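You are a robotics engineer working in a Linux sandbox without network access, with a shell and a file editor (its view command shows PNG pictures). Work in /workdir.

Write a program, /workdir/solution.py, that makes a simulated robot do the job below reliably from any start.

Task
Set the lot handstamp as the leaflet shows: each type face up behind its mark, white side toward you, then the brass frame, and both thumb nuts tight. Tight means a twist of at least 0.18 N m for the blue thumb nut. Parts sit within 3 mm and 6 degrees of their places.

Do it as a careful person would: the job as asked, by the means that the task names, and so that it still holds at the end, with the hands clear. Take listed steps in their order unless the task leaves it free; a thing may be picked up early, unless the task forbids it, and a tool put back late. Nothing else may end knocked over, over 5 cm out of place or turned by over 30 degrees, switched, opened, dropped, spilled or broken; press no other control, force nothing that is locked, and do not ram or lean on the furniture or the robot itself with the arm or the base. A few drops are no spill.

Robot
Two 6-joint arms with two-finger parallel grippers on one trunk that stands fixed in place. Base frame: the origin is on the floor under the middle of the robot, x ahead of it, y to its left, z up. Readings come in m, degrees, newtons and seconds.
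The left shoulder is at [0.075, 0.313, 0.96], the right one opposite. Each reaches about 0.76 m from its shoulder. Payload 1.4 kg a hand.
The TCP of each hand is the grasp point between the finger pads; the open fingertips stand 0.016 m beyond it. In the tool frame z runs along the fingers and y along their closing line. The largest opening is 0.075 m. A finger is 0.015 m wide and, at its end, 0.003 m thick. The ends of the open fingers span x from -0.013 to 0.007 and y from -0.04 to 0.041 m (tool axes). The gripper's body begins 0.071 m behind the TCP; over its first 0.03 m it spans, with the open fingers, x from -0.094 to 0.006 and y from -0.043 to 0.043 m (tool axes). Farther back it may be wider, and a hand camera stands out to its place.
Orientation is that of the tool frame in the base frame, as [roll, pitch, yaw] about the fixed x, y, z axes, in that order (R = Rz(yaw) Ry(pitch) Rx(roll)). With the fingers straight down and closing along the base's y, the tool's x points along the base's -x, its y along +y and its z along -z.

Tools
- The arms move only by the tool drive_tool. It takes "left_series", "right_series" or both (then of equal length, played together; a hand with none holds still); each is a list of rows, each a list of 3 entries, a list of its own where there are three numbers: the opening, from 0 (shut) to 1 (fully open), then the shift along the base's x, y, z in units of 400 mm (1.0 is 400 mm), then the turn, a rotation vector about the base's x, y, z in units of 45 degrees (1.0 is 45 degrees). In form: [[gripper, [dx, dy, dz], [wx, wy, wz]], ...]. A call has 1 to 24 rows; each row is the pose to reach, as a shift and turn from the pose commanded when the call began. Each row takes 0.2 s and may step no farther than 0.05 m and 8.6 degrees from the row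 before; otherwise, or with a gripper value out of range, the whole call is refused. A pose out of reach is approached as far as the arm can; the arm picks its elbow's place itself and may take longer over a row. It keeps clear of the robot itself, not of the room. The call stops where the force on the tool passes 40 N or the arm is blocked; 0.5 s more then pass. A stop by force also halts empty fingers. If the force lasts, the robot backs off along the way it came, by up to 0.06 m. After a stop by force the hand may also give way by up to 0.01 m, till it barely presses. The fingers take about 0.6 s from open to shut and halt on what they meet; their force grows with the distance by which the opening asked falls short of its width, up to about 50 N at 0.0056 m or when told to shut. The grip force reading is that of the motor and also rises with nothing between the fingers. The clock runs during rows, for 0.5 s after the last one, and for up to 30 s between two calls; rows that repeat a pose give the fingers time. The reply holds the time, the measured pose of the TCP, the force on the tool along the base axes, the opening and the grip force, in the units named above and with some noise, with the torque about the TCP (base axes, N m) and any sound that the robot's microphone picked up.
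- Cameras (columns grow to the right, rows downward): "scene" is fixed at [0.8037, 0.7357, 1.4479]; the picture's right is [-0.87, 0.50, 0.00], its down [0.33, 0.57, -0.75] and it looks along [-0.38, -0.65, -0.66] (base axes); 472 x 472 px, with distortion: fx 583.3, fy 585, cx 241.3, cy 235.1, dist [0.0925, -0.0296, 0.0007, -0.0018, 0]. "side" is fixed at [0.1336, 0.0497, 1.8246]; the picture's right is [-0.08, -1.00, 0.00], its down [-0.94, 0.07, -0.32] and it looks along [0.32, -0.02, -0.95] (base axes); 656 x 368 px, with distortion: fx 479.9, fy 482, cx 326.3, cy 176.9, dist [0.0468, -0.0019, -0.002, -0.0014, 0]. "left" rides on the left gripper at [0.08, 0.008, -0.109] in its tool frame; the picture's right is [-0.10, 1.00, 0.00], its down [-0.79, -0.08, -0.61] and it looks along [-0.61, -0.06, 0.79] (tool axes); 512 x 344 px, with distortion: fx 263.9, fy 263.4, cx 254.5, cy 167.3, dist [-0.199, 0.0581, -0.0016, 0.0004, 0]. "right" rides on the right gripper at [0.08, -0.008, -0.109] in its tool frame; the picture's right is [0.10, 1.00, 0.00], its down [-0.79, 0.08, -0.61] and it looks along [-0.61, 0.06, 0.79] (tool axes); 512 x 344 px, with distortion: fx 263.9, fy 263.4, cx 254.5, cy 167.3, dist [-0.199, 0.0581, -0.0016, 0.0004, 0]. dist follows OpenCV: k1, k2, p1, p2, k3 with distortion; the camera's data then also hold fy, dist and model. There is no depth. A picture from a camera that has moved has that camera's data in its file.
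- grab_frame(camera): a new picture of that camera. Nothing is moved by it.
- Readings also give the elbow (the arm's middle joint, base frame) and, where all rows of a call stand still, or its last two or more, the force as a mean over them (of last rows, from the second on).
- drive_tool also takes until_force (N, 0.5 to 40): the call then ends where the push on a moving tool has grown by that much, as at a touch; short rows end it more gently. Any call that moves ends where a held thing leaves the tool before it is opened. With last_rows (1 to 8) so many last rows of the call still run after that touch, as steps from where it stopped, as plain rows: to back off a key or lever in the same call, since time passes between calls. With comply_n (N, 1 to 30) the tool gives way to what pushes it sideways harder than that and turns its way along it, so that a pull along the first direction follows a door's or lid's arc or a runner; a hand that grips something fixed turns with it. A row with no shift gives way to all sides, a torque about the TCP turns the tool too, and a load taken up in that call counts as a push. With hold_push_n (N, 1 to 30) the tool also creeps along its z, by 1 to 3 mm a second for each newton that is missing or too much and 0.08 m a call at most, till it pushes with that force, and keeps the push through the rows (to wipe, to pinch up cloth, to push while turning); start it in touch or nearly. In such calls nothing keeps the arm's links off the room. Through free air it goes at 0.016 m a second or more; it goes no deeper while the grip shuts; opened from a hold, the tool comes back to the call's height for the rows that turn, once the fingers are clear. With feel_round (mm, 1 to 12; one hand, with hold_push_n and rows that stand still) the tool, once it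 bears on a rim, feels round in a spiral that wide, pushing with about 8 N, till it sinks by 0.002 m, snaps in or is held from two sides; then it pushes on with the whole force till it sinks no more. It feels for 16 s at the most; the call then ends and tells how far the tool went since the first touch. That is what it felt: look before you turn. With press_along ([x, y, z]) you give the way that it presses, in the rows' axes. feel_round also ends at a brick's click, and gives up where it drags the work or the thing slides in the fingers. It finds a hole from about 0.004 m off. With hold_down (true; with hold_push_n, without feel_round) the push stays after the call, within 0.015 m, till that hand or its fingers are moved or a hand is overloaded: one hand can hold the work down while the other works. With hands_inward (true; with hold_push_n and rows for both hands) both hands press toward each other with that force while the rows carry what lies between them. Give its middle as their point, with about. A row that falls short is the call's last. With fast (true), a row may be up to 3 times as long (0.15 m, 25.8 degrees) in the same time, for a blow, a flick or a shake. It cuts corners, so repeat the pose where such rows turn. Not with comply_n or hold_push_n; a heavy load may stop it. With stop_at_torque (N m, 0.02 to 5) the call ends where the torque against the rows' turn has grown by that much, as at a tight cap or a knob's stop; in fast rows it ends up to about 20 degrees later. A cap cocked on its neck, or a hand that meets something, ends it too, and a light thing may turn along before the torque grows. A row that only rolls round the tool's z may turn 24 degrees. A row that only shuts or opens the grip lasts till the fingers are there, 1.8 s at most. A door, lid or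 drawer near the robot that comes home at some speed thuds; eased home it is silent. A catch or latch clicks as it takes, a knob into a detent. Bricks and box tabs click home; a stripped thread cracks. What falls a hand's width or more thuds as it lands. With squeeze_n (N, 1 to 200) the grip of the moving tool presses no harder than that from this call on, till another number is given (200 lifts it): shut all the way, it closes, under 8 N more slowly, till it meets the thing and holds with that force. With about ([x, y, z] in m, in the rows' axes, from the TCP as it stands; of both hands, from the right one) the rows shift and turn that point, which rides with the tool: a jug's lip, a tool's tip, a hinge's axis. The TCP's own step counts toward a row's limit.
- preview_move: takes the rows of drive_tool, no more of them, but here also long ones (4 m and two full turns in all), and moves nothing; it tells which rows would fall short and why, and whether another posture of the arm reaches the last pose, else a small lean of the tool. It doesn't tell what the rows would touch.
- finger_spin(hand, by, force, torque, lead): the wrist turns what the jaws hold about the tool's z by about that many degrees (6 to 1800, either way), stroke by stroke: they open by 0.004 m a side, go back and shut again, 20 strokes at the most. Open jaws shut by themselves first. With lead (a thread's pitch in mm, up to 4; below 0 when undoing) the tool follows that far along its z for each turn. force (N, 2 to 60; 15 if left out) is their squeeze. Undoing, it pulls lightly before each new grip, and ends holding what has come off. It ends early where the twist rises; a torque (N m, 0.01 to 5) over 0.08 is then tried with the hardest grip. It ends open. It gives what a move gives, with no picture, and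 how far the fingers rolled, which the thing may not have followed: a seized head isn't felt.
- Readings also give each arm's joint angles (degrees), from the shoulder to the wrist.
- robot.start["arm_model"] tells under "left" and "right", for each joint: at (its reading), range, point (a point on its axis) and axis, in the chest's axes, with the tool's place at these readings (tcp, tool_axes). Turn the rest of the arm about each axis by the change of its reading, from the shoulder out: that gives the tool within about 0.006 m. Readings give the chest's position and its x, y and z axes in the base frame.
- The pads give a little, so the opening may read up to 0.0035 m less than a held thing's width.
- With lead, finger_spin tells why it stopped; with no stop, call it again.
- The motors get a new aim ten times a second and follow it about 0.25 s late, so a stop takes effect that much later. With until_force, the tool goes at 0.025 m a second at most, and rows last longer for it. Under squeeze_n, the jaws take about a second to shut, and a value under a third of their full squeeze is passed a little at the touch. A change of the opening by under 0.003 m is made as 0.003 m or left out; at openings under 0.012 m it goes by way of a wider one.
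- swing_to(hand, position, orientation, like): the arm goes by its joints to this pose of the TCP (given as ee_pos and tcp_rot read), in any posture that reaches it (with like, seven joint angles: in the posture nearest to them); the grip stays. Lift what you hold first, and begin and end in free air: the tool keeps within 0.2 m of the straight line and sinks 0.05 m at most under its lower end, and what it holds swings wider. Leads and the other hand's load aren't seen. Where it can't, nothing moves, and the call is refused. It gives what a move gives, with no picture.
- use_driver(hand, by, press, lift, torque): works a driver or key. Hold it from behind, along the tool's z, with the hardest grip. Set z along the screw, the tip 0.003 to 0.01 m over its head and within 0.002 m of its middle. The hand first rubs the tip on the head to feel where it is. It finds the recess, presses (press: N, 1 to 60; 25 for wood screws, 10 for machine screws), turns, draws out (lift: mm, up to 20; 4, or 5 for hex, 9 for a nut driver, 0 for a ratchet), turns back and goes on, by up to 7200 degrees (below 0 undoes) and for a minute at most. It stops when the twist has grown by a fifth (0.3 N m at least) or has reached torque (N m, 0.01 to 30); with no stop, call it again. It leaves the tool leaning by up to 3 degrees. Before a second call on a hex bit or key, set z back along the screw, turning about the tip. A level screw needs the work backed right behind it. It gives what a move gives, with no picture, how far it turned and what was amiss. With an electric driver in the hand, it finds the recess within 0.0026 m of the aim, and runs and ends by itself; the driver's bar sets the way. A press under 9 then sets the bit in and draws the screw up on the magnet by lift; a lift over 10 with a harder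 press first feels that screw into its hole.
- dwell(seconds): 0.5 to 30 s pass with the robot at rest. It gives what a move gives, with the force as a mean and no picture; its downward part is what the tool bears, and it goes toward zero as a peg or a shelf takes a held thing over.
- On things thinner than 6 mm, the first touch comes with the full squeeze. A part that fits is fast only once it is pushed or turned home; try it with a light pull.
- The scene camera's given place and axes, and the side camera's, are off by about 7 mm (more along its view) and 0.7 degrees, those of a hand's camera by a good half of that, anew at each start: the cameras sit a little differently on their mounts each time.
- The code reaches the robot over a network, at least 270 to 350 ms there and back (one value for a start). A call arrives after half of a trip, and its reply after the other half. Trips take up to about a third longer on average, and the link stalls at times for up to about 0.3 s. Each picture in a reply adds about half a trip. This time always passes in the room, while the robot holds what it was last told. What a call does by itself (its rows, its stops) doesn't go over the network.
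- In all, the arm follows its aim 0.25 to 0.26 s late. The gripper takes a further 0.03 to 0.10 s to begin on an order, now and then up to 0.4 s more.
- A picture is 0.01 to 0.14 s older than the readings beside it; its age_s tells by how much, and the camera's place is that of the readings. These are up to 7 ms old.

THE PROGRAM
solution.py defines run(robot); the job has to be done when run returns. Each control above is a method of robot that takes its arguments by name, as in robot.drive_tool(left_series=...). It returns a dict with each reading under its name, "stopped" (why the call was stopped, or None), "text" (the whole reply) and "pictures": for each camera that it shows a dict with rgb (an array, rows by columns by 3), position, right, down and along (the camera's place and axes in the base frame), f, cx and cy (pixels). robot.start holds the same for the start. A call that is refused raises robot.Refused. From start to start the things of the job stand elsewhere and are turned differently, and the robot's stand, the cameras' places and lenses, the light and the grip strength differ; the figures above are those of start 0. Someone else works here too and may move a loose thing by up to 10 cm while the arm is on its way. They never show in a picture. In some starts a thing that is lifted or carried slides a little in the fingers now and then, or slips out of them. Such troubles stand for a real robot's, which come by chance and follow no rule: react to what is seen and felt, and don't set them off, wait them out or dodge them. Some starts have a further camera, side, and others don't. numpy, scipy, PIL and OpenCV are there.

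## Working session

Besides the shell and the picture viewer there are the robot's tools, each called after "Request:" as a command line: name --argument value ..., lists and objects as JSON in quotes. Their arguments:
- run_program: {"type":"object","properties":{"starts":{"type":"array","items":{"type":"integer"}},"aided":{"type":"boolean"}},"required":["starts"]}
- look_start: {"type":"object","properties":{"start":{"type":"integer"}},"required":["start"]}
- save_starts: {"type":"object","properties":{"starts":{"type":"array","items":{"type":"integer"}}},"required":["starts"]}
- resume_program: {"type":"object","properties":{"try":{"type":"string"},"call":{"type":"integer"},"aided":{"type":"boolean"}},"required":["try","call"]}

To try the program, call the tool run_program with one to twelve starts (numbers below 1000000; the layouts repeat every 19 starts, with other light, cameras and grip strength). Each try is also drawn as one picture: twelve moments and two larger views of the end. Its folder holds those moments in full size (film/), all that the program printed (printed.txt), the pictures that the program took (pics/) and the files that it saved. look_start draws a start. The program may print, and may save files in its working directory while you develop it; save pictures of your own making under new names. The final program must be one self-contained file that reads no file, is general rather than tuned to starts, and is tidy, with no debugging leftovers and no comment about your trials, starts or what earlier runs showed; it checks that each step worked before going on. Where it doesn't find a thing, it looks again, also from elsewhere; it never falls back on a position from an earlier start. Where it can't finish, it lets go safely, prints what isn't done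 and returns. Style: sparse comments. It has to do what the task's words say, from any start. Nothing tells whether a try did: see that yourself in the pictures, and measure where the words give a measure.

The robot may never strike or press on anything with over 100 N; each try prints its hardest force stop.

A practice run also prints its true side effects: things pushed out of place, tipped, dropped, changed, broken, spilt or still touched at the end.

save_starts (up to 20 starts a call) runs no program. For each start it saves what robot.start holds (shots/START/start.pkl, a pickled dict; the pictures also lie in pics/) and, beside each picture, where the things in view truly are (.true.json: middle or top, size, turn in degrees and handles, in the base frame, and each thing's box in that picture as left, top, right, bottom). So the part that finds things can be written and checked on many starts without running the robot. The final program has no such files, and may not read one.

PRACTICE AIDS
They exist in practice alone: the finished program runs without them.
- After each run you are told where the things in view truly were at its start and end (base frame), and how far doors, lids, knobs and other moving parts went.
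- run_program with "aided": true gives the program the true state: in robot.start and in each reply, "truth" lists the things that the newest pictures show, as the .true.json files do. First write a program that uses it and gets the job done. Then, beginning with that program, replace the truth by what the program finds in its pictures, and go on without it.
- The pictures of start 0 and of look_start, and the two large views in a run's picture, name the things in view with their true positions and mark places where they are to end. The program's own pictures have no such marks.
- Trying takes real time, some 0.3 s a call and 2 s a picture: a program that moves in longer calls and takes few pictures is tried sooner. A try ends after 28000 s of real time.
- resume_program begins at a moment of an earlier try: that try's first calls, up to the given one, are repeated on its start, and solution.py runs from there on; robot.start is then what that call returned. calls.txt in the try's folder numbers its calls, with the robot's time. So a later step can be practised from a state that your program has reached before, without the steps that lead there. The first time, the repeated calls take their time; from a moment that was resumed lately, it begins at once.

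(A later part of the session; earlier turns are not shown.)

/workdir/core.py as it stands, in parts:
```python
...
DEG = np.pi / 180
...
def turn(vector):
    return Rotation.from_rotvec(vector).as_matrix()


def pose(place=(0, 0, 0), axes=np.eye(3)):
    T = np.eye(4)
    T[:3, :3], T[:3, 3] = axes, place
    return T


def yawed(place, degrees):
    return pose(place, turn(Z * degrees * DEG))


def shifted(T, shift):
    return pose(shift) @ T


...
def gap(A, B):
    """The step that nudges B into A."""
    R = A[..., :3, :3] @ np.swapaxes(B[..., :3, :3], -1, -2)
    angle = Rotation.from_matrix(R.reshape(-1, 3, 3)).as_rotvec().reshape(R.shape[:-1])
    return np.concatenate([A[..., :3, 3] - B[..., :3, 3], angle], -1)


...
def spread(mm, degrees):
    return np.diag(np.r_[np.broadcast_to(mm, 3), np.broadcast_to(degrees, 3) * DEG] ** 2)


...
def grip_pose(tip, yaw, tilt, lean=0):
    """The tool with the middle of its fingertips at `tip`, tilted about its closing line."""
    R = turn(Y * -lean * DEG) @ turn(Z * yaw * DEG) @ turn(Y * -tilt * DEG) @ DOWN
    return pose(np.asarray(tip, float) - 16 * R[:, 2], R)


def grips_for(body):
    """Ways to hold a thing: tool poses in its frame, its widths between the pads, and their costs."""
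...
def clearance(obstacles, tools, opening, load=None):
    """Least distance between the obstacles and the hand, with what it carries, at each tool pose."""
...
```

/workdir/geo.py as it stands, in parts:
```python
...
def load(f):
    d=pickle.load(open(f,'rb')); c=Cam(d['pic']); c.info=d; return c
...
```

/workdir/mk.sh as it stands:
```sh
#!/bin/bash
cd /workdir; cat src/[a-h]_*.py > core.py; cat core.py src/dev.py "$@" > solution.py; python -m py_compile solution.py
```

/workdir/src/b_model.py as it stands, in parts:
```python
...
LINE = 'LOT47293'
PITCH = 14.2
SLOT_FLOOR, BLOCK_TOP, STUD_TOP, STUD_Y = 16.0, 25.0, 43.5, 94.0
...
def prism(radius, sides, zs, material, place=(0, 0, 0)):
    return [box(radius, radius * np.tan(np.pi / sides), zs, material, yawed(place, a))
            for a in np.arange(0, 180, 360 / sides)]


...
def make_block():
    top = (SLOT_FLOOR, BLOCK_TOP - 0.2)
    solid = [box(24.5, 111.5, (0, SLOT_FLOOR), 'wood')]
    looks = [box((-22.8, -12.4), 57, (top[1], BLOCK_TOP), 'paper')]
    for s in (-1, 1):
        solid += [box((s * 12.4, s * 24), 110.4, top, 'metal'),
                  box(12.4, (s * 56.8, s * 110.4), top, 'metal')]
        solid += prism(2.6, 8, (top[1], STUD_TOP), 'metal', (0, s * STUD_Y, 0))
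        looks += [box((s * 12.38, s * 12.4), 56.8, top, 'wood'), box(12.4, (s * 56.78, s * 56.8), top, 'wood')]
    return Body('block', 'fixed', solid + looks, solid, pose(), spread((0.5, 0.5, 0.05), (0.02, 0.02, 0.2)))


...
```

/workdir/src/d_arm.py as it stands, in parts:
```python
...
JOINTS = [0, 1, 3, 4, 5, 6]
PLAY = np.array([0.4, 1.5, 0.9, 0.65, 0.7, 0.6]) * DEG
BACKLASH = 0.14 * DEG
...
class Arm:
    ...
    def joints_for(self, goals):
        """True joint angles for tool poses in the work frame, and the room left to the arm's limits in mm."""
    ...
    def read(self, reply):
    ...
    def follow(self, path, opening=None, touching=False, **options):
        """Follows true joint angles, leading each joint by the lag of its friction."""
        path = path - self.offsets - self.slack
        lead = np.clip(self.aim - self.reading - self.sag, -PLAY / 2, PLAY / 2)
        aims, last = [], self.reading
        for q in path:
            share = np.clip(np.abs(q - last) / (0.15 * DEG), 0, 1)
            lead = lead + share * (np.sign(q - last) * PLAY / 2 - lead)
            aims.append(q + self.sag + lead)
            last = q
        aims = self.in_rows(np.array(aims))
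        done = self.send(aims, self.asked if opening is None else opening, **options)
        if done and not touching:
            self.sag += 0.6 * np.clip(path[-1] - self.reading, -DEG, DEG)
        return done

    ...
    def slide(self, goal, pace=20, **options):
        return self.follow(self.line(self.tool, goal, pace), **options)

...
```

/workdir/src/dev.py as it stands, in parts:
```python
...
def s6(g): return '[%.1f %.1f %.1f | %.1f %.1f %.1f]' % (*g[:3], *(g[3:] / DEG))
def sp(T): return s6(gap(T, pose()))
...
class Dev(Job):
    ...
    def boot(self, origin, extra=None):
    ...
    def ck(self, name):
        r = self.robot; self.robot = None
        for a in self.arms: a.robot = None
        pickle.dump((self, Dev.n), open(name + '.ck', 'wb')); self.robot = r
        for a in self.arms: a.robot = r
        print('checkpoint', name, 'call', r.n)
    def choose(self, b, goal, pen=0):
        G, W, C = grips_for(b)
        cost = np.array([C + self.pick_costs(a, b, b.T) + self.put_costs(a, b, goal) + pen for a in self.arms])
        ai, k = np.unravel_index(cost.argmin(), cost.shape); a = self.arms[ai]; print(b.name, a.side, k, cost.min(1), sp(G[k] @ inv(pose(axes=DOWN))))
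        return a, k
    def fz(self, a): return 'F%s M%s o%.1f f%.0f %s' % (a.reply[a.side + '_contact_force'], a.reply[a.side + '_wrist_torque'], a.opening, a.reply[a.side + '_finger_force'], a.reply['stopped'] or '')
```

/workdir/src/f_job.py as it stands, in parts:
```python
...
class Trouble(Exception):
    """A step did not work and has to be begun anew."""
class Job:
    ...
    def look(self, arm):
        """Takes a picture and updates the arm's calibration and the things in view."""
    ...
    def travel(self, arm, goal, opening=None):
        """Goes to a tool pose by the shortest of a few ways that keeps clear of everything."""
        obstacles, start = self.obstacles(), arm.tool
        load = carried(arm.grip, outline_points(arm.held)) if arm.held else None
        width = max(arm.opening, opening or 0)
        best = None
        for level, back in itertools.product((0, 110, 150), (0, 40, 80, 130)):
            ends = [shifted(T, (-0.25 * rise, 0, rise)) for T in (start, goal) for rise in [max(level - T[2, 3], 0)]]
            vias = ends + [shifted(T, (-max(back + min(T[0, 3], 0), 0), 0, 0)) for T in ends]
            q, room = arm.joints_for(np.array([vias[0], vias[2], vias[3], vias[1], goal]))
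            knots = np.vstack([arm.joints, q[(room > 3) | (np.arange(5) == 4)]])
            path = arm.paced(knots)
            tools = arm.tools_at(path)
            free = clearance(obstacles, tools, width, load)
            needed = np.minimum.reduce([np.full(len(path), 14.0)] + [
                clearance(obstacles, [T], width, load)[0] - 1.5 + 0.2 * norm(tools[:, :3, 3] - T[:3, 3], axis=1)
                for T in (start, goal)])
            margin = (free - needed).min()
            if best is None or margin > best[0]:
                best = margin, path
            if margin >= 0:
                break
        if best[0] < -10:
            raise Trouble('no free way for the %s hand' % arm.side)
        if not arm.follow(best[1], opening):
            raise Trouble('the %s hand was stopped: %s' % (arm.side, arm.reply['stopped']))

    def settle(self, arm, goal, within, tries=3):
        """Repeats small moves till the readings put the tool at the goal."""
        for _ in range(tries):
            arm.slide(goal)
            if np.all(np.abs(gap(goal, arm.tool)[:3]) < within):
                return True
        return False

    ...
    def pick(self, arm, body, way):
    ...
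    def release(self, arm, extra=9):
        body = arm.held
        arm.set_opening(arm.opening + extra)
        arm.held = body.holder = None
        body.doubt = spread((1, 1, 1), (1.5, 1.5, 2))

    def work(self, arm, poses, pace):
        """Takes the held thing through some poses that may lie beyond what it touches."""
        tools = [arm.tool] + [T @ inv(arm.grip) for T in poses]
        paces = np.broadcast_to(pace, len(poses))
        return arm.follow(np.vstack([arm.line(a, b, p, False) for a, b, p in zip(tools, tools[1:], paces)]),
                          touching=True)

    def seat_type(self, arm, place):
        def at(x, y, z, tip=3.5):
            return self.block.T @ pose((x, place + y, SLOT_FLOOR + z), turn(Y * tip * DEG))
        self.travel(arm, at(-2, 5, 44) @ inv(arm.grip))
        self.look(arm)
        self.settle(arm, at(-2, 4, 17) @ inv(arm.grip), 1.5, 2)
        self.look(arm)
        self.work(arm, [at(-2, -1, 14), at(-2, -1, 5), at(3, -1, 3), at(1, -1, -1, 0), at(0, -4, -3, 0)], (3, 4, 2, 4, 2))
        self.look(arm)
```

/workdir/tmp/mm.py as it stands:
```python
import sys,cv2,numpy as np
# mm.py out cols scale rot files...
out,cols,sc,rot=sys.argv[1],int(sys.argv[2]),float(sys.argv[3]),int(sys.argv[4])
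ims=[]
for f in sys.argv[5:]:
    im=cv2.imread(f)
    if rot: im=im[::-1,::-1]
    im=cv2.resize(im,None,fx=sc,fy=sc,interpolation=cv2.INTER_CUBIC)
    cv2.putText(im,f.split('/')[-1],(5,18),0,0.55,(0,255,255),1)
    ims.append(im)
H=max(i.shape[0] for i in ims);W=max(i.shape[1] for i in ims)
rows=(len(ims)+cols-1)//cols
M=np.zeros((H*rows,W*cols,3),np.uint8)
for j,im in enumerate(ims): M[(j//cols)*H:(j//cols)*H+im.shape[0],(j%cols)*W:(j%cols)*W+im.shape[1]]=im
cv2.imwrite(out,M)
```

Request:
run_program --starts '[10]'

```text
start 10: the program ran to its end; ended at 143 s after 80 calls; force stops 0; side effects: packing carton was pushed out of place; picture: runs/008_start10/film.png
truly, at the start (base frame, m): figure nine type middle [0.383, 0.305, 0.74], turned -90.0 degrees; figure two type middle [0.383, 0.217, 0.74], turned -90.0 degrees; letter l type middle [0.383, 0.173, 0.74], turned -90.0 degrees; figure three type middle [0.445, 0.261, 0.74], turned -90.0 degrees; figure seven type middle [0.445, 0.217, 0.74], turned -90.0 degrees; figure four type middle [0.445, 0.173, 0.74], turned -90.0 degrees; letter t type middle [0.383, -0.261, 0.74], turned -90.0 degrees; letter o type middle [0.383, -0.305, 0.74], turned -90.0 degrees; brass clamp frame middle [0.543, -0.213, 0.738], turned -90.0 degrees; blue thumb nut middle [0.448, -0.176, 0.728], turned 29.0 degrees; blue thumb nut middle [0.453, -0.265, 0.728], turned -90.0 degrees; letter f type middle [0.383, -0.173, 0.74], turned -90.0 degrees; stamp leaflet middle [0.56, 0.118, 0.867], turned -90.0 degrees; letter e type middle [0.383, 0.261, 0.74], turned -90.0 degrees; figure one type middle [0.383, -0.217, 0.74], turned -90.0 degrees; figure five type middle [0.445, 0.305, 0.74],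 turned -90.0 degrees
truly, at the end (base frame, m): figure nine type middle [0.383, 0.304, 0.74], turned -90.0 degrees; figure two type middle [0.383, 0.216, 0.74], turned -90.0 degrees; letter l type middle [0.428, -0.05, 0.756], turned -90.0 degrees; figure three type middle [0.445, 0.26, 0.74], turned -90.0 degrees; figure seven type middle [0.445, 0.216, 0.74], turned -90.0 degrees; figure four type middle [0.445, 0.172, 0.74], turned -90.0 degrees; letter t type middle [0.437, -0.022, 0.755], turned -90.0 degrees; letter o type middle [0.428, -0.036, 0.756], turned -90.0 degrees; brass clamp frame middle [0.546, -0.213, 0.738], turned -92.0 degrees; blue thumb nut middle [0.448, -0.177, 0.728], turned 29.0 degrees; blue thumb nut middle [0.453, -0.266, 0.728], turned -90.0 degrees; figure five type middle [0.445, 0.304, 0.74], turned -90.0 degrees; packing carton right flap middle [0.558, 0.379, 0.852], turned to 58.9 degrees (shut -90.0, open 60.0); letter e type middle [0.383, 0.26, 0.74], turned -90.0 degrees; stamp leaflet middle [0.617, 0.08, 0.868], turned -108.0 degrees; packing carton front flap middle [0.459, 0.434, 0.863], turned to -40.6 degrees (shut -90.0, open 60.0)
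truly, parts that move: packing carton right flap turns from -90 (shut) to 60 (open) degrees: 5 at the start, 5 to 59 on the way, 58.9 at the end; packing carton front flap turns from -90 (shut) to 60 (open) degrees: 6 at the start, -40.6 to 6 on the way, -40.6 at the end; packing carton left flap turns from -90 (shut) to 60 (open) degrees: 7 at the start, 7 to 7 on the way, 7 at the end
80 [0.3 0.4 0.3 | 0.0 -0.0 -0.1] T:75/20 O:82/23 1:95/42 held [-46.1 -303.6 -0.5 | 0.2 0.1 1.0]
  k019 r t85 0.85 [-0.2 0.5 -0.5 | -0.1 0.0 0.1] O:91/36 held [-45.5 -303.3 45.8 | 0.3 -0.1 1.2]
  k020 r t89 0.69 [1.8 -2.2 -0.2 | -0.2 -0.0 0.2] block:72/241 L:40/44 O:83/37 held [1.2 -32.8 59.8 | -0.8 2.9 0.1]
  k021 r t93 0.63 [-0.6 -0.6 -1.6 | -0.0 0.2 0.1] block:69/345 L:49/51 O:63/44 held [-0.8 -30.4 32.6 | 0.6 3.2 0.1]
  k022 r t98 0.67 [-1.0 0.1 -0.8 | -0.2 0.0 0.2] block:66/252 L:34/46 O:73/26 held [0.5 -36.2 15.8 | -0.2 -0.1 0.2]
 home [0.6 -0.8 -0.3 | -0.2 -0.1 0.2] F[0.8, 1.9, 0.7] M[0.01, 0.03, 0.05] o15.3 f16 
  k023 r t102 0.69 [0.1 0.0 -0.8 | -0.1 -0.1 0.1] block:74/397 L:64/34 O:51/49 
 left at [-0.6 -1.3 -0.2 | -2.7 1.2 -0.3]
type T right 83 [inf 0.2] [0.0 2.0 36.5 | 0.0 0.0 90.0]
  k024 r t106 0.84 [0.5 2.0 0.2 | 0.3 -0.1 0.1] block:0/3 T:74/47 
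  k025 r t108 0.85 [0.7 0.4 0.9 | 0.1 -0.1 0.0] 1:78/42 T:80/55 
  k026 r t113 0.84 [0.3 -0.5 0.4 | -0.0 -0.1 -0.2] 1:60/15 T:80/20 1:100/52 held [-45.8 -262.8 0.1 | -2.8 0.3 0.0]
  k027 r t115 0.85 [0.6 0.3 -0.4 | -0.0 -0.1 0.1] T:100/31 held [-45.7 -260.8 44.9 | -0.1 0.1 0.1]
  k028 r t120 0.71 [0.8 -0.6 -0.6 | -0.1 -0.1 0.1] block:84/269 L:53/32 T:77/40 O:51/45 held [-1.5 -17.6 58.4 | 0.3 3.4 0.2]
  k029 r t124 0.67 [1.0 -1.5 -0.1 | -0.2 -0.0 -0.2] block:73/309 L:38/34 T:86/30 O:53/60 held [-0.9 -18.3 32.6 | -0.2 3.5 0.0]
  k030 r t129 0.72 [-1.5 -0.4 0.0 | -0.1 0.2 0.1] block:73/291 L:56/62 T:93/29 O:73/38 held [-2.2 -21.8 25.1 | 0.7 0.3 0.0]
 home [-2.2 -0.6 9.1 | 0.7 0.3 -0.1] F[0.1, 1.5, 3.9] M[0.0, 0.09, -0.06] o15.6 f16 
  k031 r t132 0.68 [-0.2 -0.3 -1.2 | -0.1 0.1 0.1] block:79/410 L:39/28 T:24/74 O:79/39 
 left at [1.4 1.8 8.1 | 1.3 -0.5 0.0]
type 4 left 0 [inf inf] [1.1 0.0 32.8 | 0.0 50.0 0.0]
Traceback (most recent call last):
  File "solution.py", line 988, in run
    try: main(p)
         ~~~~^^^
  File "solution.py", line 1047, in main
    j.pick(a, b, k); j.seat_type(a, (i - 3.5) * PITCH); print(' home', s6(gap(b.T, goal)), j.fz(a))
    ~~~~~~^^^^^^^^^
  File "solution.py", line 918, in pick
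    self.travel(arm, shifted(body.T @ grip, Z * 45), width + 14)
    ~~~~~~~~~~~^^^^^^^^^^^^^^^^^^^^^^^^^^^^^^^^^^^^^^^^^^^^^^^^^
  File "solution.py", line 871, in travel
    raise Trouble('the %s hand was stopped: %s' % (arm.side, arm.reply['stopped']))
<run_path>.Trouble: the left hand was stopped: stopped in row 18 (left hand): the arm was blocked; the commanded pose is now the measured one
```

```bash
cd /workdir/runs/008_start10; head -32 printed.txt | cut -c1-190; python ../../tmp/mm.py ../../tmp/m1.png 2 .95 0 k0{07,13,21,29,30,31}.jpg; cd /workdir; cat > tmp/p1.py <<'E'
import sys,pickle,numpy as np
np.set_printoptions(precision=2,suppress=True,linewidth=190)
L,_=pickle.load(open(sys.argv[1]+'/log.pkl','rb'))
D=np.degrees
for e in L[8:]:
    p=np.vstack([e['r0'],e['path']])
    print(e['side'][0],'T' if e['touching'] else ' ',len(p)-1,'move',D(p[-1]-p[0]).round(1),'last',D(p[-1]-p[-2]),'err',D(e['r']-p[-1]),'lag',D(e['aim']-e['r']),'sag',D(e['sag']))
E
python tmp/p1.py runs/008_start10 | sed 's/  */ /g' | head -40
```

```text
mount 0.72 [2.6 -2.5 -2.9 | 0.2 -0.1 0.2]
  k001 l t8 0.78 [1.5 7.1 -1.3 | 2.1 1.2 -2.7] block:86/198 
  k002 l t12 0.87 [1.8 2.5 1.9 | 0.3 -0.3 0.1] block:92/183 
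mount 0.67 [1.6 -1.4 4.7 | 0.3 -0.1 0.2]
  k003 r t22 0.38 [0.0 0.0 0.0 | 0.0 0.0 0.0]  
  k004 r t28 0.86 [2.0 -7.4 -0.8 | -2.6 0.5 2.2] block:85/207 
  k005 r t32 0.84 [1.7 -1.5 -0.5 | -0.4 0.0 0.1] block:85/499 
  k006 r t32 0.88 [0.0 0.1 0.0 | -0.0 0.0 0.0] block:85/497 
marks 106
  k007 r t32 0.89 [0.0 0.0 0.0 | 0.0 0.0 0.0] block:87/604 
type L left 197 [0.3 1.9] [-0.0 1.7 36.7 | -7.9 -7.9 -89.8]
  k008 l t43 0.79 [-0.0 -0.0 0.9 | -0.4 -0.1 0.4] block:98/62 L:71/69 
  k009 l t45 0.79 [0.1 0.1 0.7 | -0.1 0.0 -0.1] block:100/26 L:67/87 2:78/76 4:80/83 
  k010 l t49 0.77 [-0.3 -1.1 0.3 | -0.0 0.0 -0.3] block:96/30 L:64/14 2:70/108 4:78/99 7:78/124 held [-45.1 172.3 -1.1 | -0.1 0.3 -1.5]
  k011 l t52 0.81 [-1.0 -0.1 0.1 | 0.0 0.1 -0.1] block:87/77 L:84/44 held [-44.5 172.8 45.2 | 0.5 0.0 -1.5]
  k012 l t56 0.86 [0.3 0.0 -1.6 | 0.2 0.2 -0.2] block:97/302 L:84/44 held [-0.9 -44.8 57.6 | 2.0 3.4 -0.5]
  k013 l t58 0.87 [-0.8 0.5 -2.4 | 0.2 0.3 -0.1] block:92/375 L:74/27 held [-3.1 -45.0 29.7 | 0.5 4.0 -0.1]
  k014 l t62 0.85 [1.2 1.8 -0.7 | -0.0 -0.0 0.2] block:90/388 L:45/20 held [0.1 -48.6 14.8 | 1.1 0.4 0.5]
 home [0.1 1.1 -1.2 | 1.1 0.4 0.5] F[0.7, -0.8, 1.4] M[-0.03, 0.03, 0.02] o15.6 f16 
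  k015 l t66 0.73 [0.0 -0.3 -0.1 | 0.0 -0.1 -0.0] block:81/315 L:53/47 
 left at [3.2 -0.7 -1.7 | -0.2 0.5 -0.5]
type O right 83 [inf 0.2] [0.0 2.0 36.5 | 0.0 0.0 90.0]
  k016 r t76 0.72 [1.9 4.6 -1.3 | 1.2 -0.2 -0.3] T:72/61 O:63/49 
  k017 r t78 0.82 [0.4 1.3 0.2 | 0.3 -0.1 -0.0] T:88/50 O:63/66 
  k018 r t83 0.80 [0.3 0.4 0.3 | 0.0 -0.0 -0.1] T:75/20 O:82/23 1:95/42 held [-46.1 -303.6 -0.5 | 0.2 0.1 1.0]
  k019 r t85 0.85 [-0.2 0.5 -0.5 | -0.1 0.0 0.1] O:91/36 held [-45.5 -303.3 45.8 | 0.3 -0.1 1.2]
  k020 r t89 0.69 [1.8 -2.2 -0.2 | -0.2 -0.0 0.2] block:72/241 L:40/44 O:83/37 held [1.2 -32.8 59.8 | -0.8 2.9 0.1]
  k021 r t93 0.63 [-0.6 -0.6 -1.6 | -0.0 0.2 0.1] block:69/345 L:49/51 O:63/44 held [-0.8 -30.4 32.6 | 0.6 3.2 0.1]
  k022 r t98 0.67 [-1.0 0.1 -0.8 | -0.2 0.0 0.2] block:66/252 L:34/46 O:73/26 held [0.5 -36.2 15.8 | -0.2 -0.1 0.2]
 home [0.6 -0.8 -0.3 | -0.2 -0.1 0.2] F[0.8, 1.9, 0.7] M[0.01, 0.03, 0.05] o15.3 f16 
  k023 r t102 0.69 [0.1 0.0 -0.8 | -0.1 -0.1 0.1] block:74/397 L:64/34 O:51/49 
 left at [-0.6 -1.3 -0.2 | -2.7 1.2 -0.3]
r 9 move [ 7.1 20.3 -29.6 1.9 13.6 52.4] last [ 0.16 0.45 -0.66 0.04 0.3 1.16] err [-0.07 -0.07 0.06 -0.15 -0.23 -0.58] lag [ 0.21 0.83 -0.95 0.6 0.56 0.78] sag [-0.06 0.02 -0.44 0.14 -0.02 -0.1 ]
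r 21 move [-79.8 -42.6 30.9 27.4 -12.6 -77.6] last [-0.85 -0.45 0.33 0.29 -0.13 -0.82] err [-0.2 -0.15 -0.57 0.07 0.14 0.21] lag [-0.06 -0.58 0.57 0.49 -0.44 -0.24] sag [-0.01 0.05 -0.47 0.22 0.12 0.25]
l 15 move [ 63. 23.8 4.6 -32.4 -9.5 -25.9] last [ 0.71 0.27 0.05 -0.36 -0.11 -0.29] err [-0.25 -0.19 0.47 -0.28 -0.08 -0.01] lag [ 0.38 0.85 0.24 -0.34 -0.29 -0.35] sag [-0.07 -0.08 0.26 -0.29 -0.02 -0.06]
l 3 move [ 0.4 4. 0.5 -3.7 0.1 -1.1] last [ 0.05 0.56 0.03 -0.48 0.02 -0.15] err [ 0.14 0.37 -0.07 0.14 -0.06 0.16] lag [ 0.15 0.46 0.49 -0.58 0.26 -0.58] sag [ 0.08 0.03 -0.02 -0.12 0.03 -0.05]
l 2 move [-0.1 2.7 1.4 -4.7 0.1 -0.2] last [-0.03 0.83 0.37 -1.37 0.03 -0.07] err [-0.05 0.03 -0.11 0.19 0.15 -0. ] lag [ 0.01 0.61 0.57 -0.76 0.25 -0.47] sag [ 0. -0.16 0.01 -0.2 0.07 -0.19]
l 4 move [-0. -6.5 -2.6 9.1 -0. -0. ] last [-0. -0.44 -0.26 0.71 -0. -0. ] err [-0.08 -0.16 -0.11 0.01 0.14 -0.01] lag [ 0.13 -0.71 -0.25 -0.06 0.13 -0.06] sag [ 0.03 -0.15 0.08 -0.34 0. -0.18]
l 11 move [ 20.2 37.2 -69.7 31.5 -0.7 21.8] last [-0.42 1.3 -2.46 1.24 -0.04 -0.43] err [ 0.01 0.12 0.03 -0.32 0.09 -0.21] lag [-0.27 0.64 -0.38 0.21 -0.44 -0.12] sag [ 0.07 -0.03 0.15 -0.37 -0.07 -0.16]
l 3 move [-0.4 -1.4 8.5 -8.4 -1.5 0.2] last [-0.06 -0.12 0.99 -1.05 -0.2 0.03] err [-0.07 0.24 -0.24 0.13 -0.2 0.02] lag [-0.16 -1.11 0.77 -0.69 -0.22 0.27] sag [-0.01 -0.08 0.1 -0.22 -0.08 0.04]
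l T 14 move [ 1.5 -1.2 6.4 -8.6 2.5 1.2] last [ 0.16 0.28 -0.31 0. 0.03 0.16] err [-0.12 -0.03 -0.52 1.19 0.15 0.16] lag [ 0.31 0.4 0.26 -1.81 0.27 0.23] sag [ 0.02 -0.25 0.23 -0.31 0.04 0.04]
l 4 move [-0.1 -2.7 -3.9 6.7 -0. -0. ] last [-0. -0.16 -0.39 0.55 -0. -0. ] err [-0.05 -0.11 0.11 -0.06 -0.02 -0.07] lag [ 0.22 -0.92 -0.38 0.08 0.32 0.2 ] sag [ 0.02 -0.25 0.23 -0.31 0.04 0.04]
l 24 move [-83.7 -56.3 55. 10.7 9.4 4.8] last [-0.81 -0.45 0.37 0.17 0.08 0.01] err [ 0.39 -0.82 0.39 -0.14 -0.01 0.09] lag [-0.43 -0.15 0.21 0.22 0.35 0.32] sag [ 0.06 -0.2 0.13 -0.27 0.05 0.08]
r 15 move [ 47.2 21.8 10.6 -31.9 -0.4 -43.1] last [ 0.57 0.27 0.13 -0.39 -0. -0.53] err [-0.11 0.24 0.2 0.15 -0.46 -0.04] lag [ 0.39 0.63 0.13 -0.29 0.1 -0.12] sag [ 0.08 0.12 -0.12 0.19 -0.01 0.14]
r 3 move [ 0.2 3.2 1.5 -4.7 1.6 -0.5] last [ 0.03 0.44 0.18 -0.62 0.24 -0.08] err [ 0.11 0.13 -0.04 0. 0.54 0.04] lag [ 0.22 0.58 0.32 -0.19 0.34 -0.22] sag [ 0.15 -0.02 -0.24 0.1 0.27 0.16]
r 3 move [-0.1 3.1 1.3 -4.6 -0.2 -0.5] last [-0.01 0.44 0.16 -0.62 -0.02 -0.07] err [-0.01 0.02 -0.11 0.33 -0.02 0.09] lag [ 0.03 0.65 0.42 -0.54 -0.02 -0.31] sag [ 0.07 -0.11 -0.17 0.12 0.1 0.11]
r 4 move [ 0. -6.9 -2.7 9.6 -0. 0. ] last [-0. -0.48 -0.26 0.74 0. -0. ] err [-0.13 -0.25 -0.19 0.35 -0.15 -0.14] lag [ 0.01 -0.59 -0.3 -0.12 0.05 -0.03] sag [ 0.07 -0.1 -0.09 -0.08 0.14 0.04]
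r 13 move [ 32.7 35.6 -65.3 32.7 -2.7 33.6] last [-0.41 1.1 -2.05 0.97 0.03 -0.41] err [ 0.03 -0.17 0.36 -0.53 0.32 0.17] lag [-0.2 0.94 -0.79 0.59 0.1 -0.42] sag [ 0.14 0.05 0.05 -0.3 0.25 0.11]
r 3 move [-0. 1. 4.1 -5.2 -0.9 -0. ] last [-0. 0.18 0.48 -0.67 -0.13 0. ] err [ 0.05 0.23 0.55 -0.35 0.03 -0.11] lag [-0.19 0.64 -0.3 0.07 -0.37 -0.14] sag [ 0.06 0.13 -0.18 0.04 0.08 -0.03]
r 2 move [-0.1 -0.2 -0.6 0.4 -0. 0.1] last [-0.01 -0.07 -0.17 0.1 -0.01 0.03] err [ 0.01 0.03 -0.45 -0.01 -0.01 0.09] lag [-0.18 -0.79 -0.53 0.59 -0.31 0.11] sag [ 0.03 -0.01 -0.52 0.25 0.02 0.06]
r T 15 move [ 0.2 -2.5 9.7 -9.2 2.5 0.3] last [-0.1 -0.25 0.72 -0.47 0. -0.1 ] err [-0.01 -0.21 -0.58 0.13 -0.49 0.03] lag [-0.1 -0.64 0.71 -0.17 0.89 -0.18] sag [ 0.03 -0.03 -0.26 0.26 0.03 0.02]
r 4 move [-0. -3.2 -3.4 6.6 0. -0.1] last [-0. -0.21 -0.33 0.53 0. -0. ] err [-0.04 0.17 -0.01 0.15 -0.06 -0.03] lag [-0.11 -0.98 -0.71 0.43 0.44 -0.19] sag [ 0.03 -0.03 -0.26 0.26 0.03 0.02]
r 10 move [-25.1 -28.6 52. -23.5 0.9 -24.6] last [-0.51 -0.59 1.06 -0.48 0.02 -0.5 ] err [ 0.03 -0.28 -0.09 -0.18 0.06 0.19] lag [-0.22 -0.7 0.29 0.07 0.26 -0.31] sag [ 0.05 -0.15 -0.26 0.16 0.07 0.04]
r 3 move [-0.3 3.7 1.8 -4.7 0.1 -0.4] last [-0.05 0.52 0.21 -0.62 0.01 -0.05] err [-0.03 -0.14 0.24 -0.07 -0.03 0.15] lag [-0.2 0.87 0.04 0.07 0.34 -0.44] sag [ 0. -0.03 -0.2 0.3 -0.03 0.01]
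r 3 move [ 0.1 3.5 0.8 -4.3 0.1 -0.2] last [ 0.01 0.49 0.09 -0.57 0.01 -0.02] err [-0.08 0.05 -0.18 0.43 -0.1 -0.17] lag [ 0. 0.81 0.35 -0.45 0.44 -0.23] sag [ 0. 0.06 -0.33 0.36 -0. -0.08]
r 4 move [-0. -6.8 -2.6 9.3 -0. -0. ] last [-0. -0.46 -0.26 0.72 0. -0. ] err [-0.01 0.01 -0.03 0.2 0.08 0.08] lag [-0.05 -0.66 -0.6 0.19 0.26 -0.03] sag [ 0.05 0.06 -0.19 0.07 0.06 0.01]
r 17 move [ 26.4 36.6 -68.5 34.4 -3. 26.3] last [-0.48 0.92 -1.67 0.77 0.03 -0.48] err [-0.1 -0.36 0.79 -0.47 -0.11 -0.07] lag [-0.06 1.14 -1.39 0.83 0.53 -0.26] sag [ 0.05 0.08 -0.17 -0.05 0.02 -0.04]
r 3 move [ 0.1 1.9 2.3 -3.8 0.2 0.3] last [ 0.02 0.28 0.24 -0.48 0.02 0.04] err [ 0. -0.12 0.62 -0.57 0.11 0.01] lag [ 0.21 1.1 -0.8 0.54 0.33 0.31] sag [ 0.1 0.26 -0.63 0.28 0.11 0.01]
r 2 move [-0. 0.1 -0.6 0.6 -0.1 -0. ] last [-0. 0.04 -0.19 0.17 -0.03 -0. ] err [ 0.04 0.26 -0.44 0.25 -0.04 -0.06] lag [ 0.16 0.8 -1.02 0.7 -0.04 0.34] sag [ 0.1 0.32 -1. 0.63 0.03 0.02]
r T 14 move [ 0.2 -3.8 11.9 -10.8 2.2 0.2] last [-0.09 -0.29 0.8 -0.51 0. -0.09] err [ 0.06 -1.05 -1.02 1.64 -0.71 0.2 ] lag [-0.07 0.44 0.73 -1.5 0.99 -0.35] sag [ 0.08 0.16 -0.74 0.48 0.05 0.06]
r 4 move [-0.1 -2.8 -4.1 6.9 -0. -0.1] last [-0. -0.16 -0.4 0.56 0. -0. ] err [ 0.04 0.39 -0.58 0.09 0.07 0.04] lag [-0.12 -0.94 -0.67 0.7 0.33 -0.28] sag [ 0.08 0.16 -0.74 0.48 0.05 0.06]
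r 21 move [-81.1 -54.6 51.9 2.1 0.7 8.5] last [-0.84 -0.57 0.54 0.02 0.01 0.09] err [ 0.41 -0.74 -0.08 0.46 0.69 0.11] lag [-0.51 -0.15 0.06 0.31 -0.34 0.28] sag [ 0.06 -0.05 -0.43 0.42 0.01 0.03]
l 18 move [ 52.4 76.1 -71.6 7.8 -10.5 48.6] last [ 0.44 0.65 -0.61 0.07 -0.09 0.41] err [-7.5 -5.43 0.46 0.26 -0.19 -3.98] lag [-0.11 0.28 -0.09 -0.17 0.02 0.04] sag [-0.11 0.28 -0.09 -0.17 0.02 0.04]
```

View /workdir/tmp/m1.png

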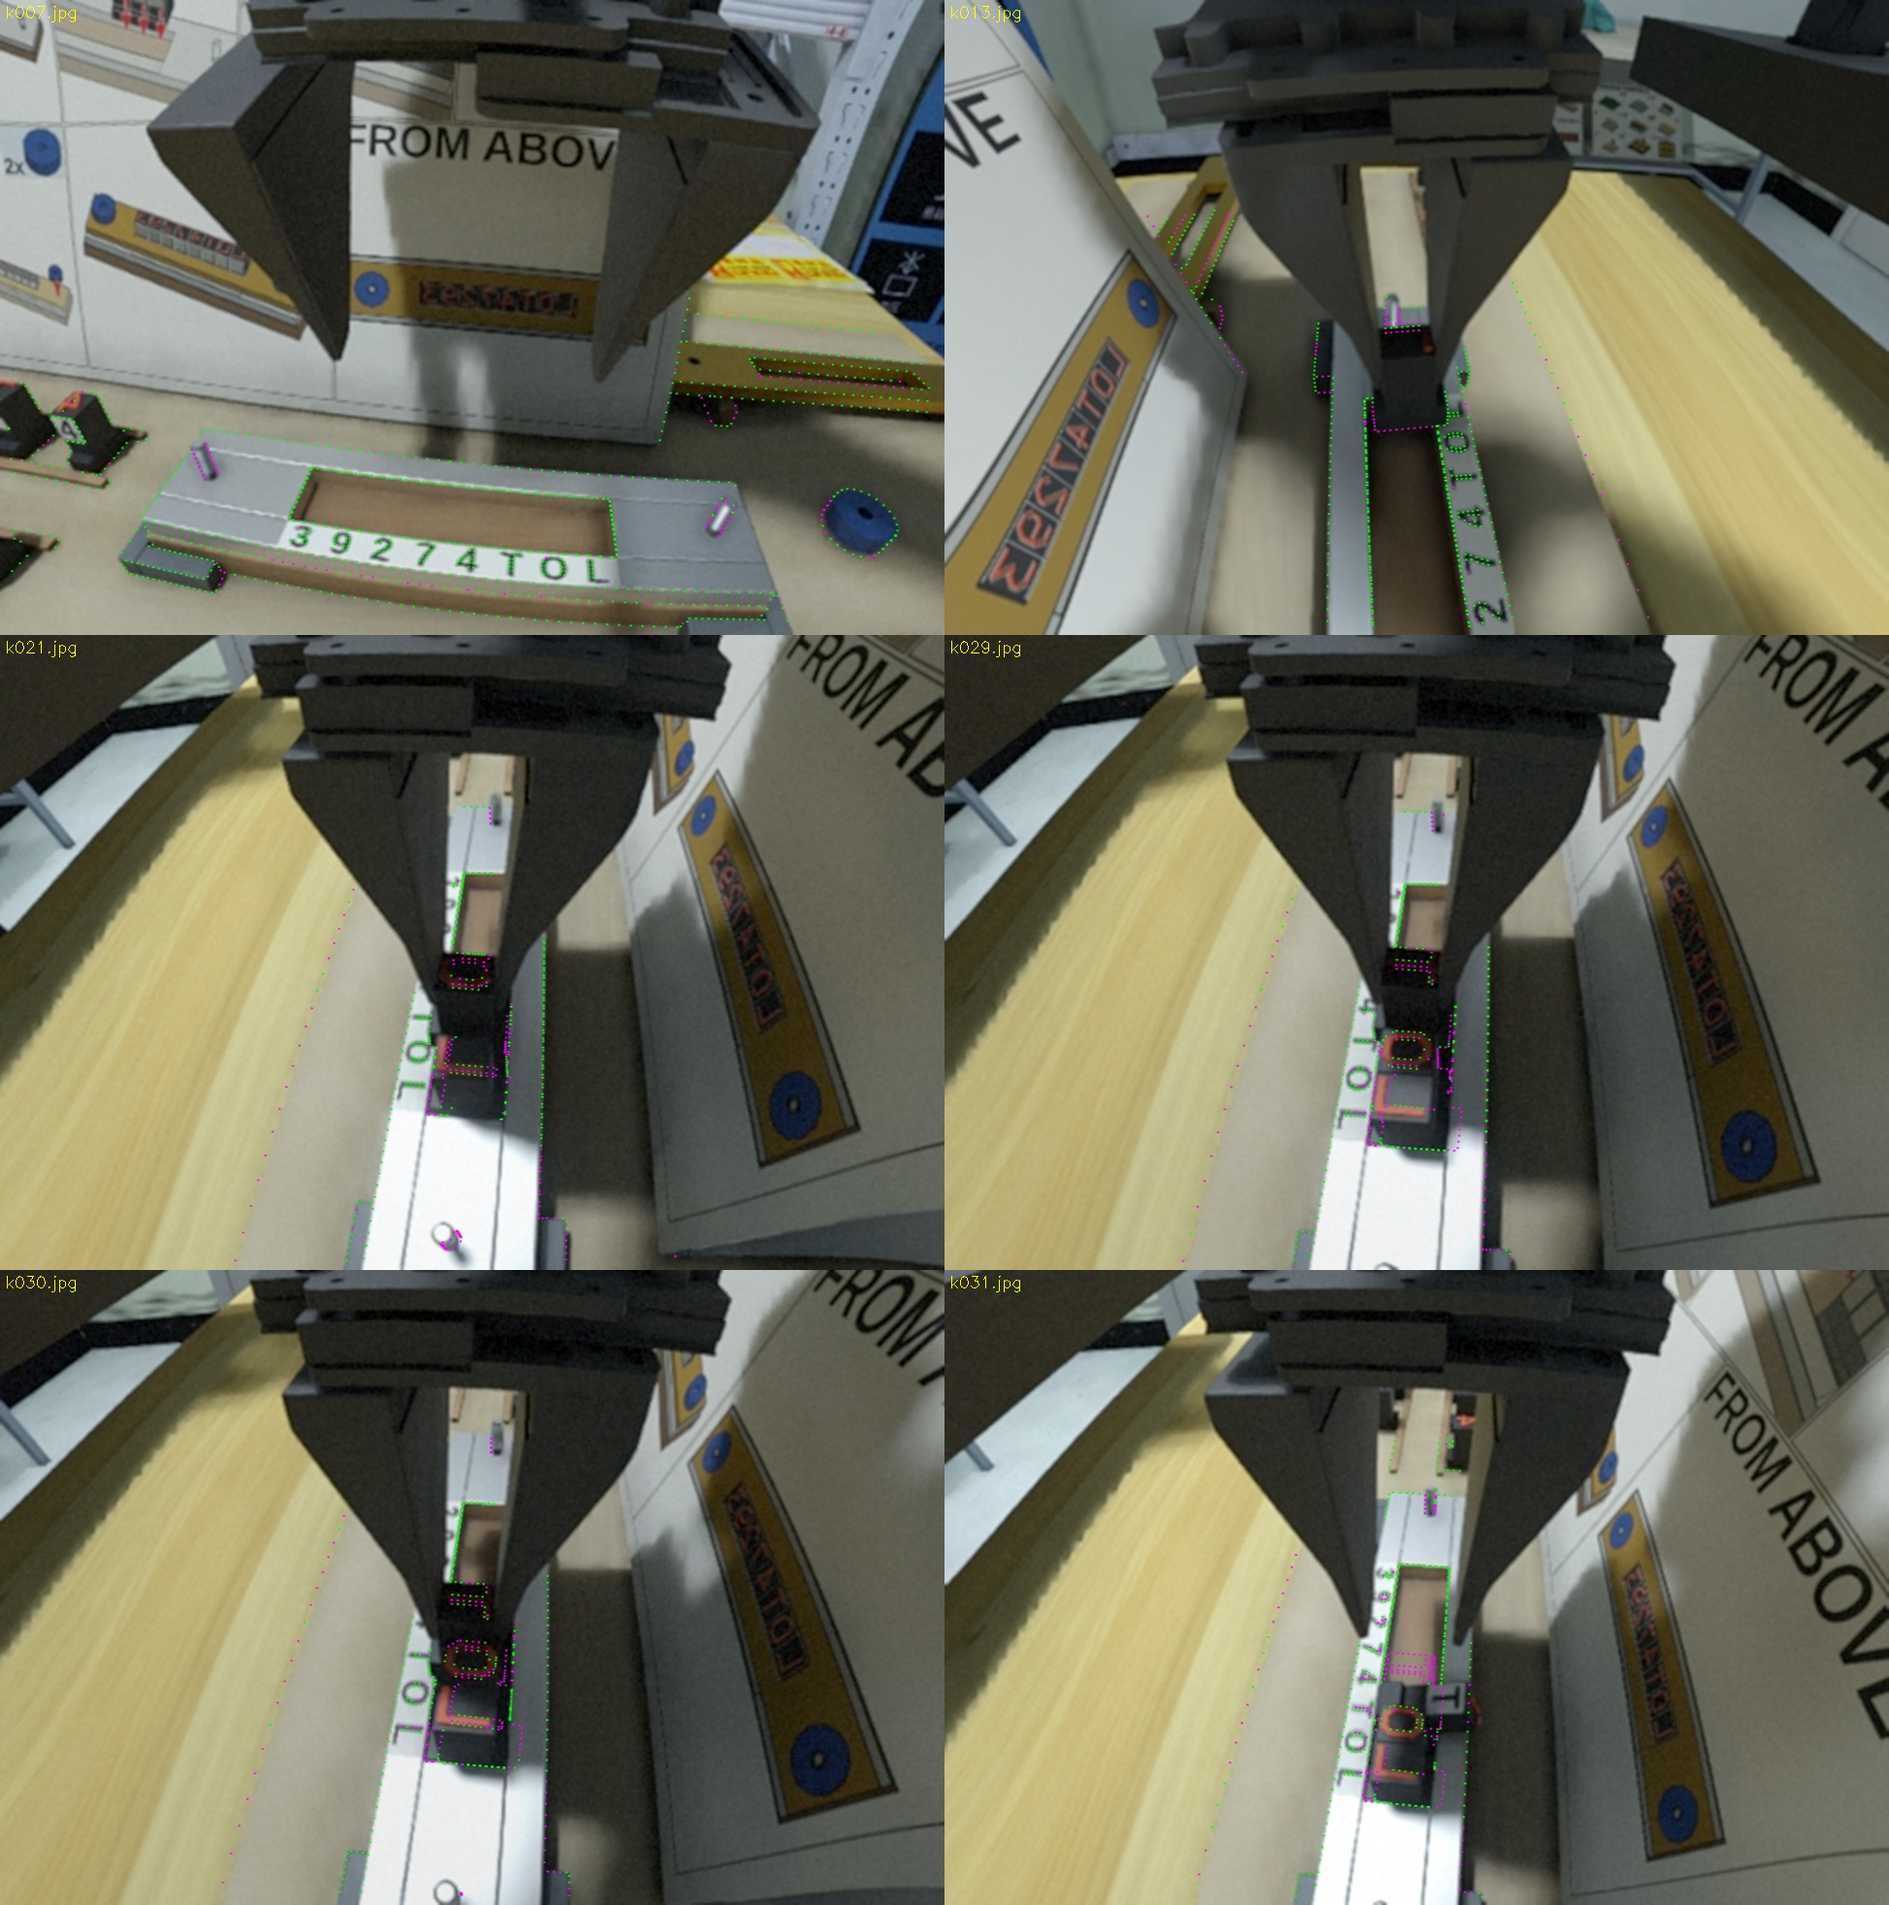

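```bash
cd /workdir/src; python - <<'E'
s=open('f_job.py').read()
s=s.replace('''        best = None
        for level, back in''','''        if arm.joints_for(goal)[1] < 2 or clearance(obstacles, [goal], width, load)[0] < 0:
            raise Trouble('a pose is out of the %s hand\\'s reach' % arm.side)
        best = None
        for level, back in''')
s=s.replace("if best[0] < -10:","if best[0] < -6:")
a=s.index('    def seat_type(')
s=s[:a]+'''    def seat_type(self, arm, place):
        body = arm.held

        def at(x, y, z, tip=4):
            return self.block.T @ pose((x, place + y, SLOT_FLOOR + z), turn(Y * tip * DEG))

        def off():
            return (inv(at(0, 0, 0, 0)) @ body.T)[:3, 3]

        self.travel(arm, at(-2, 5, 44) @ inv(arm.grip))
        self.look(arm)
        for attempt in range(5):
            self.settle(arm, at(-2, 4, 17) @ inv(arm.grip), 1.5, 2)
            self.look(arm)
            press = 2 + attempt
            self.work(arm, [at(-2.5, -0.5 - attempt, 14), at(-2.5, -0.5 - attempt, 6), at(6 + attempt, -0.5 - attempt, 5),
                            at(2, -1, -press)], (3, 3, 2, 3))
            print('   in', off(), self.fz(arm))
            if off()[2] < 6.5:
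                self.work(arm, [at(1, -1, -press, 0), at(0, -5, -press - 1, 0)], (4, 2))
                self.look(arm)
                if abs(off()[2]) < 2.5 and abs(off()[1]) < 2.5:
                    break
        else:
            raise Trouble('the %s would not go into the slot' % body.name)
        self.release(arm)
        body.T = at(0, np.clip(off()[1], -1, 2), 0, 0)
        body.doubt = spread((0.2, 0.7, 0.1), 0.4)
        body.seated = True
        arm.slide(shifted(arm.tool, Z * 40))
        self.look(arm)

'''
s=s.replace('''            arm.slide(goal)
''','''            arm.slide(goal)
''')
open('f_job.py','w').write(s)
s=open('d_arm.py').read()
s=s.replace("self.sag += 0.6 * np.clip(path[-1] - self.reading, -DEG, DEG)","self.sag += 0.6 * np.sign(path[-1] - self.reading) * np.clip(np.abs(path[-1] - self.reading) - 0.3 * DEG, 0, 2 * DEG)")
s=s.replace("np.array([0.4, 1.5, 0.9, 0.65, 0.7, 0.6])","np.array([0.45, 1.55, 1.1, 0.9, 0.7, 0.7])")
open('d_arm.py','w').write(s)
s=open('dev.py').read()
s=s.replace("        return a, k\n","        assert np.isfinite(cost.min())\n        return a, k\n")
open('dev.py','w').write(s)
s=open('b_model.py').read()
s=s.replace("solid += prism(2.6, 8, (top[1], STUD_TOP), 'metal', (0, s * STUD_Y, 0))","solid += prism(2.6, 8, (top[1], STUD_TOP), 'unsure', (0, s * STUD_Y, 0))")
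open('b_model.py','w').write(s)
E
cat > x2.py <<'E'
import types as _t
sys.modules.setdefault(__name__, _t.ModuleType(__name__)).__dict__.update(globals())
def main(robot):
    j = Dev(robot); j.boot((428, 0, 722), {'nut 0': yawed((20, -176, 0), 29)}); j.quiet = True
    for i, g in enumerate(LINE):
        b = j.types[g]; goal = j.block.T @ pose((0, (i - 3.5) * PITCH, SLOT_FLOOR))
        a, k = j.choose(b, goal, (grips_for(b)[1] < 15) * 50)
        j.pick(a, b, k); j.seat_type(a, (i - 3.5) * PITCH); print(' left at', s6(gap(b.T, goal)), j.found.get(b))
    j.quiet = False
    j.travel(a, grip_pose((10, 0, 95), 0, 20), 75); j.look(a); j.look(a)
    for g in LINE: print(g, sp(inv(j.block.T) @ j.types[g].T))
    j.ck('types')
    b = j.frame; goal = j.block.T @ pose((0, 0, BLOCK_TOP)); a, k = j.choose(b, goal)
    j.pick(a, b, k); print(j.fz(a), a.sag / DEG)
    j.travel(a, shifted(goal, Z * 45) @ inv(a.grip)); j.look(a)
    j.settle(a, shifted(goal, Z * 32) @ inv(a.grip), 1); j.look(a); print('hover', s6(gap(b.T, goal)), j.fz(a))
    j.settle(a, shifted(goal, Z * 31) @ inv(a.grip), 1); j.look(a); print('hover', s6(gap(b.T, goal)), j.fz(a))
    j.ck('hover')
    j.work(a, [shifted(goal, Z * 20)], 2); print('down', s6(gap(b.T, goal)), j.fz(a)); j.look(a)
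    j.work(a, [shifted(goal, Z * 12)], 2); print('down', s6(gap(b.T, goal)), j.fz(a)); j.look(a)
E
cd ..; ./mk.sh src/x2.py
```

```text
(no output)
```

Request:
run_program --starts '[10]'

```text
start 10: the program ran to its end; ended at 94 s after 50 calls; force stops 0; side effects: none; picture: runs/009_start10/film.png
truly, at the start (base frame, m): figure nine type middle [0.383, 0.305, 0.74], turned -90.0 degrees; figure two type middle [0.383, 0.217, 0.74], turned -90.0 degrees; letter l type middle [0.383, 0.173, 0.74], turned -90.0 degrees; figure three type middle [0.445, 0.261, 0.74], turned -90.0 degrees; figure seven type middle [0.445, 0.217, 0.74], turned -90.0 degrees; figure four type middle [0.445, 0.173, 0.74], turned -90.0 degrees; letter t type middle [0.383, -0.261, 0.74], turned -90.0 degrees; letter o type middle [0.383, -0.305, 0.74], turned -90.0 degrees; brass clamp frame middle [0.543, -0.213, 0.738], turned -90.0 degrees; blue thumb nut middle [0.448, -0.176, 0.728], turned 29.0 degrees; blue thumb nut middle [0.453, -0.265, 0.728], turned -90.0 degrees; letter f type middle [0.383, -0.173, 0.74], turned -90.0 degrees; stamp leaflet middle [0.56, 0.118, 0.867], turned -90.0 degrees; letter e type middle [0.383, 0.261, 0.74], turned -90.0 degrees; figure one type middle [0.383, -0.217, 0.74], turned -90.0 degrees; figure five type middle [0.445, 0.305, 0.74], turned -90.0 degrees
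truly, at the end (base frame, m): figure nine type middle [0.383, 0.305, 0.74], turned -90.0 degrees; figure two type middle [0.383, 0.217, 0.74], turned -90.0 degrees; letter l type middle [0.428, -0.05, 0.756], turned -90.0 degrees; figure three type middle [0.445, 0.261, 0.74], turned -90.0 degrees; figure seven type middle [0.445, 0.217, 0.74], turned -90.0 degrees; figure four type middle [0.445, 0.173, 0.74], turned -90.0 degrees; letter t type middle [0.383, -0.261, 0.74], turned -90.0 degrees; letter o type middle [0.383, -0.305, 0.74], turned -90.0 degrees; brass clamp frame middle [0.543, -0.213, 0.738], turned -90.0 degrees; blue thumb nut middle [0.448, -0.176, 0.728], turned 29.0 degrees; blue thumb nut middle [0.453, -0.265, 0.728], turned -90.0 degrees; figure one type middle [0.383, -0.217, 0.74], turned -90.0 degrees; letter f type middle [0.383, -0.173, 0.74], turned -90.0 degrees; packing carton front flap middle [0.47, 0.465, 0.87], turned to 6.0 degrees (shut -90.0, open 60.0); handstamp block middle [0.428, 0.0, 0.744], turned -90.0 degrees; packing carton left flap middle [0.53, 0.55, 0.866], turned to 7.0 degrees (shut -90.0, open 60.0)
truly, parts that move: packing carton right flap turns from -90 (shut) to 60 (open) degrees: 5 at the start, 5 to 5 on the way, 5 at the end; packing carton front flap turns from -90 (shut) to 60 (open) degrees: 6 at the start, 6 to 6 on the way, 6 at the end; packing carton left flap turns from -90 (shut) to 60 (open) degrees: 7 at the start, 7 to 7 on the way, 7 at the end
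mount 0.72 [2.6 -2.5 -2.9 | 0.2 -0.1 0.2]
  k001 l t8 0.79 [1.2 7.1 -0.8 | 2.1 1.1 -2.7] block:85/186 
  k002 l t12 0.88 [2.7 1.9 0.9 | 0.3 -0.4 0.1] block:98/172 
mount 0.67 [1.6 -1.4 4.6 | 0.3 -0.1 0.2]
  k003 r t22 0.40 [-0.8 -30.5 -0.1 | -3.8 0.7 0.9] block:55/186 
  k004 r t27 0.56 [1.0 5.5 -1.8 | 1.6 0.1 1.5] block:76/213 
  k005 r t31 0.64 [-0.7 5.5 -1.5 | 0.0 0.1 0.8] block:68/442 
  k006 r t31 0.65 [0.1 0.6 0.0 | -0.1 0.1 -0.0] block:66/446 
marks 104
  k007 r t31 0.68 [0.1 0.3 0.0 | -0.1 0.0 -0.0] block:72/550 
type L left 197 [0.3 1.9] [-0.0 1.7 36.7 | -7.9 -7.9 -89.8]
   in [-1.2 -1.7  0.6] F[-3.0, 2.9, 0.3] M[0.0, -0.04, 0.0] o15.6 f15 
 left at [-0.0 0.4 0.0 | -0.1 0.4 -0.1] (np.int64(58), np.float64(0.6379310344827587))
type O right 83 [inf 0.3] [0.0 2.0 36.5 | 0.0 0.0 90.0]
Traceback (most recent call last):
  File "solution.py", line 1012, in run
    try: main(p)
         ~~~~^^^
  File "solution.py", line 1072, in main
    j.pick(a, b, k); j.seat_type(a, (i - 3.5) * PITCH); print(' left at', s6(gap(b.T, goal)), j.found.get(b))
    ~~~~~~^^^^^^^^^
  File "solution.py", line 930, in pick
    raise Trouble('missed the ' + body.name)
<run_path>.Trouble: missed the type O
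```

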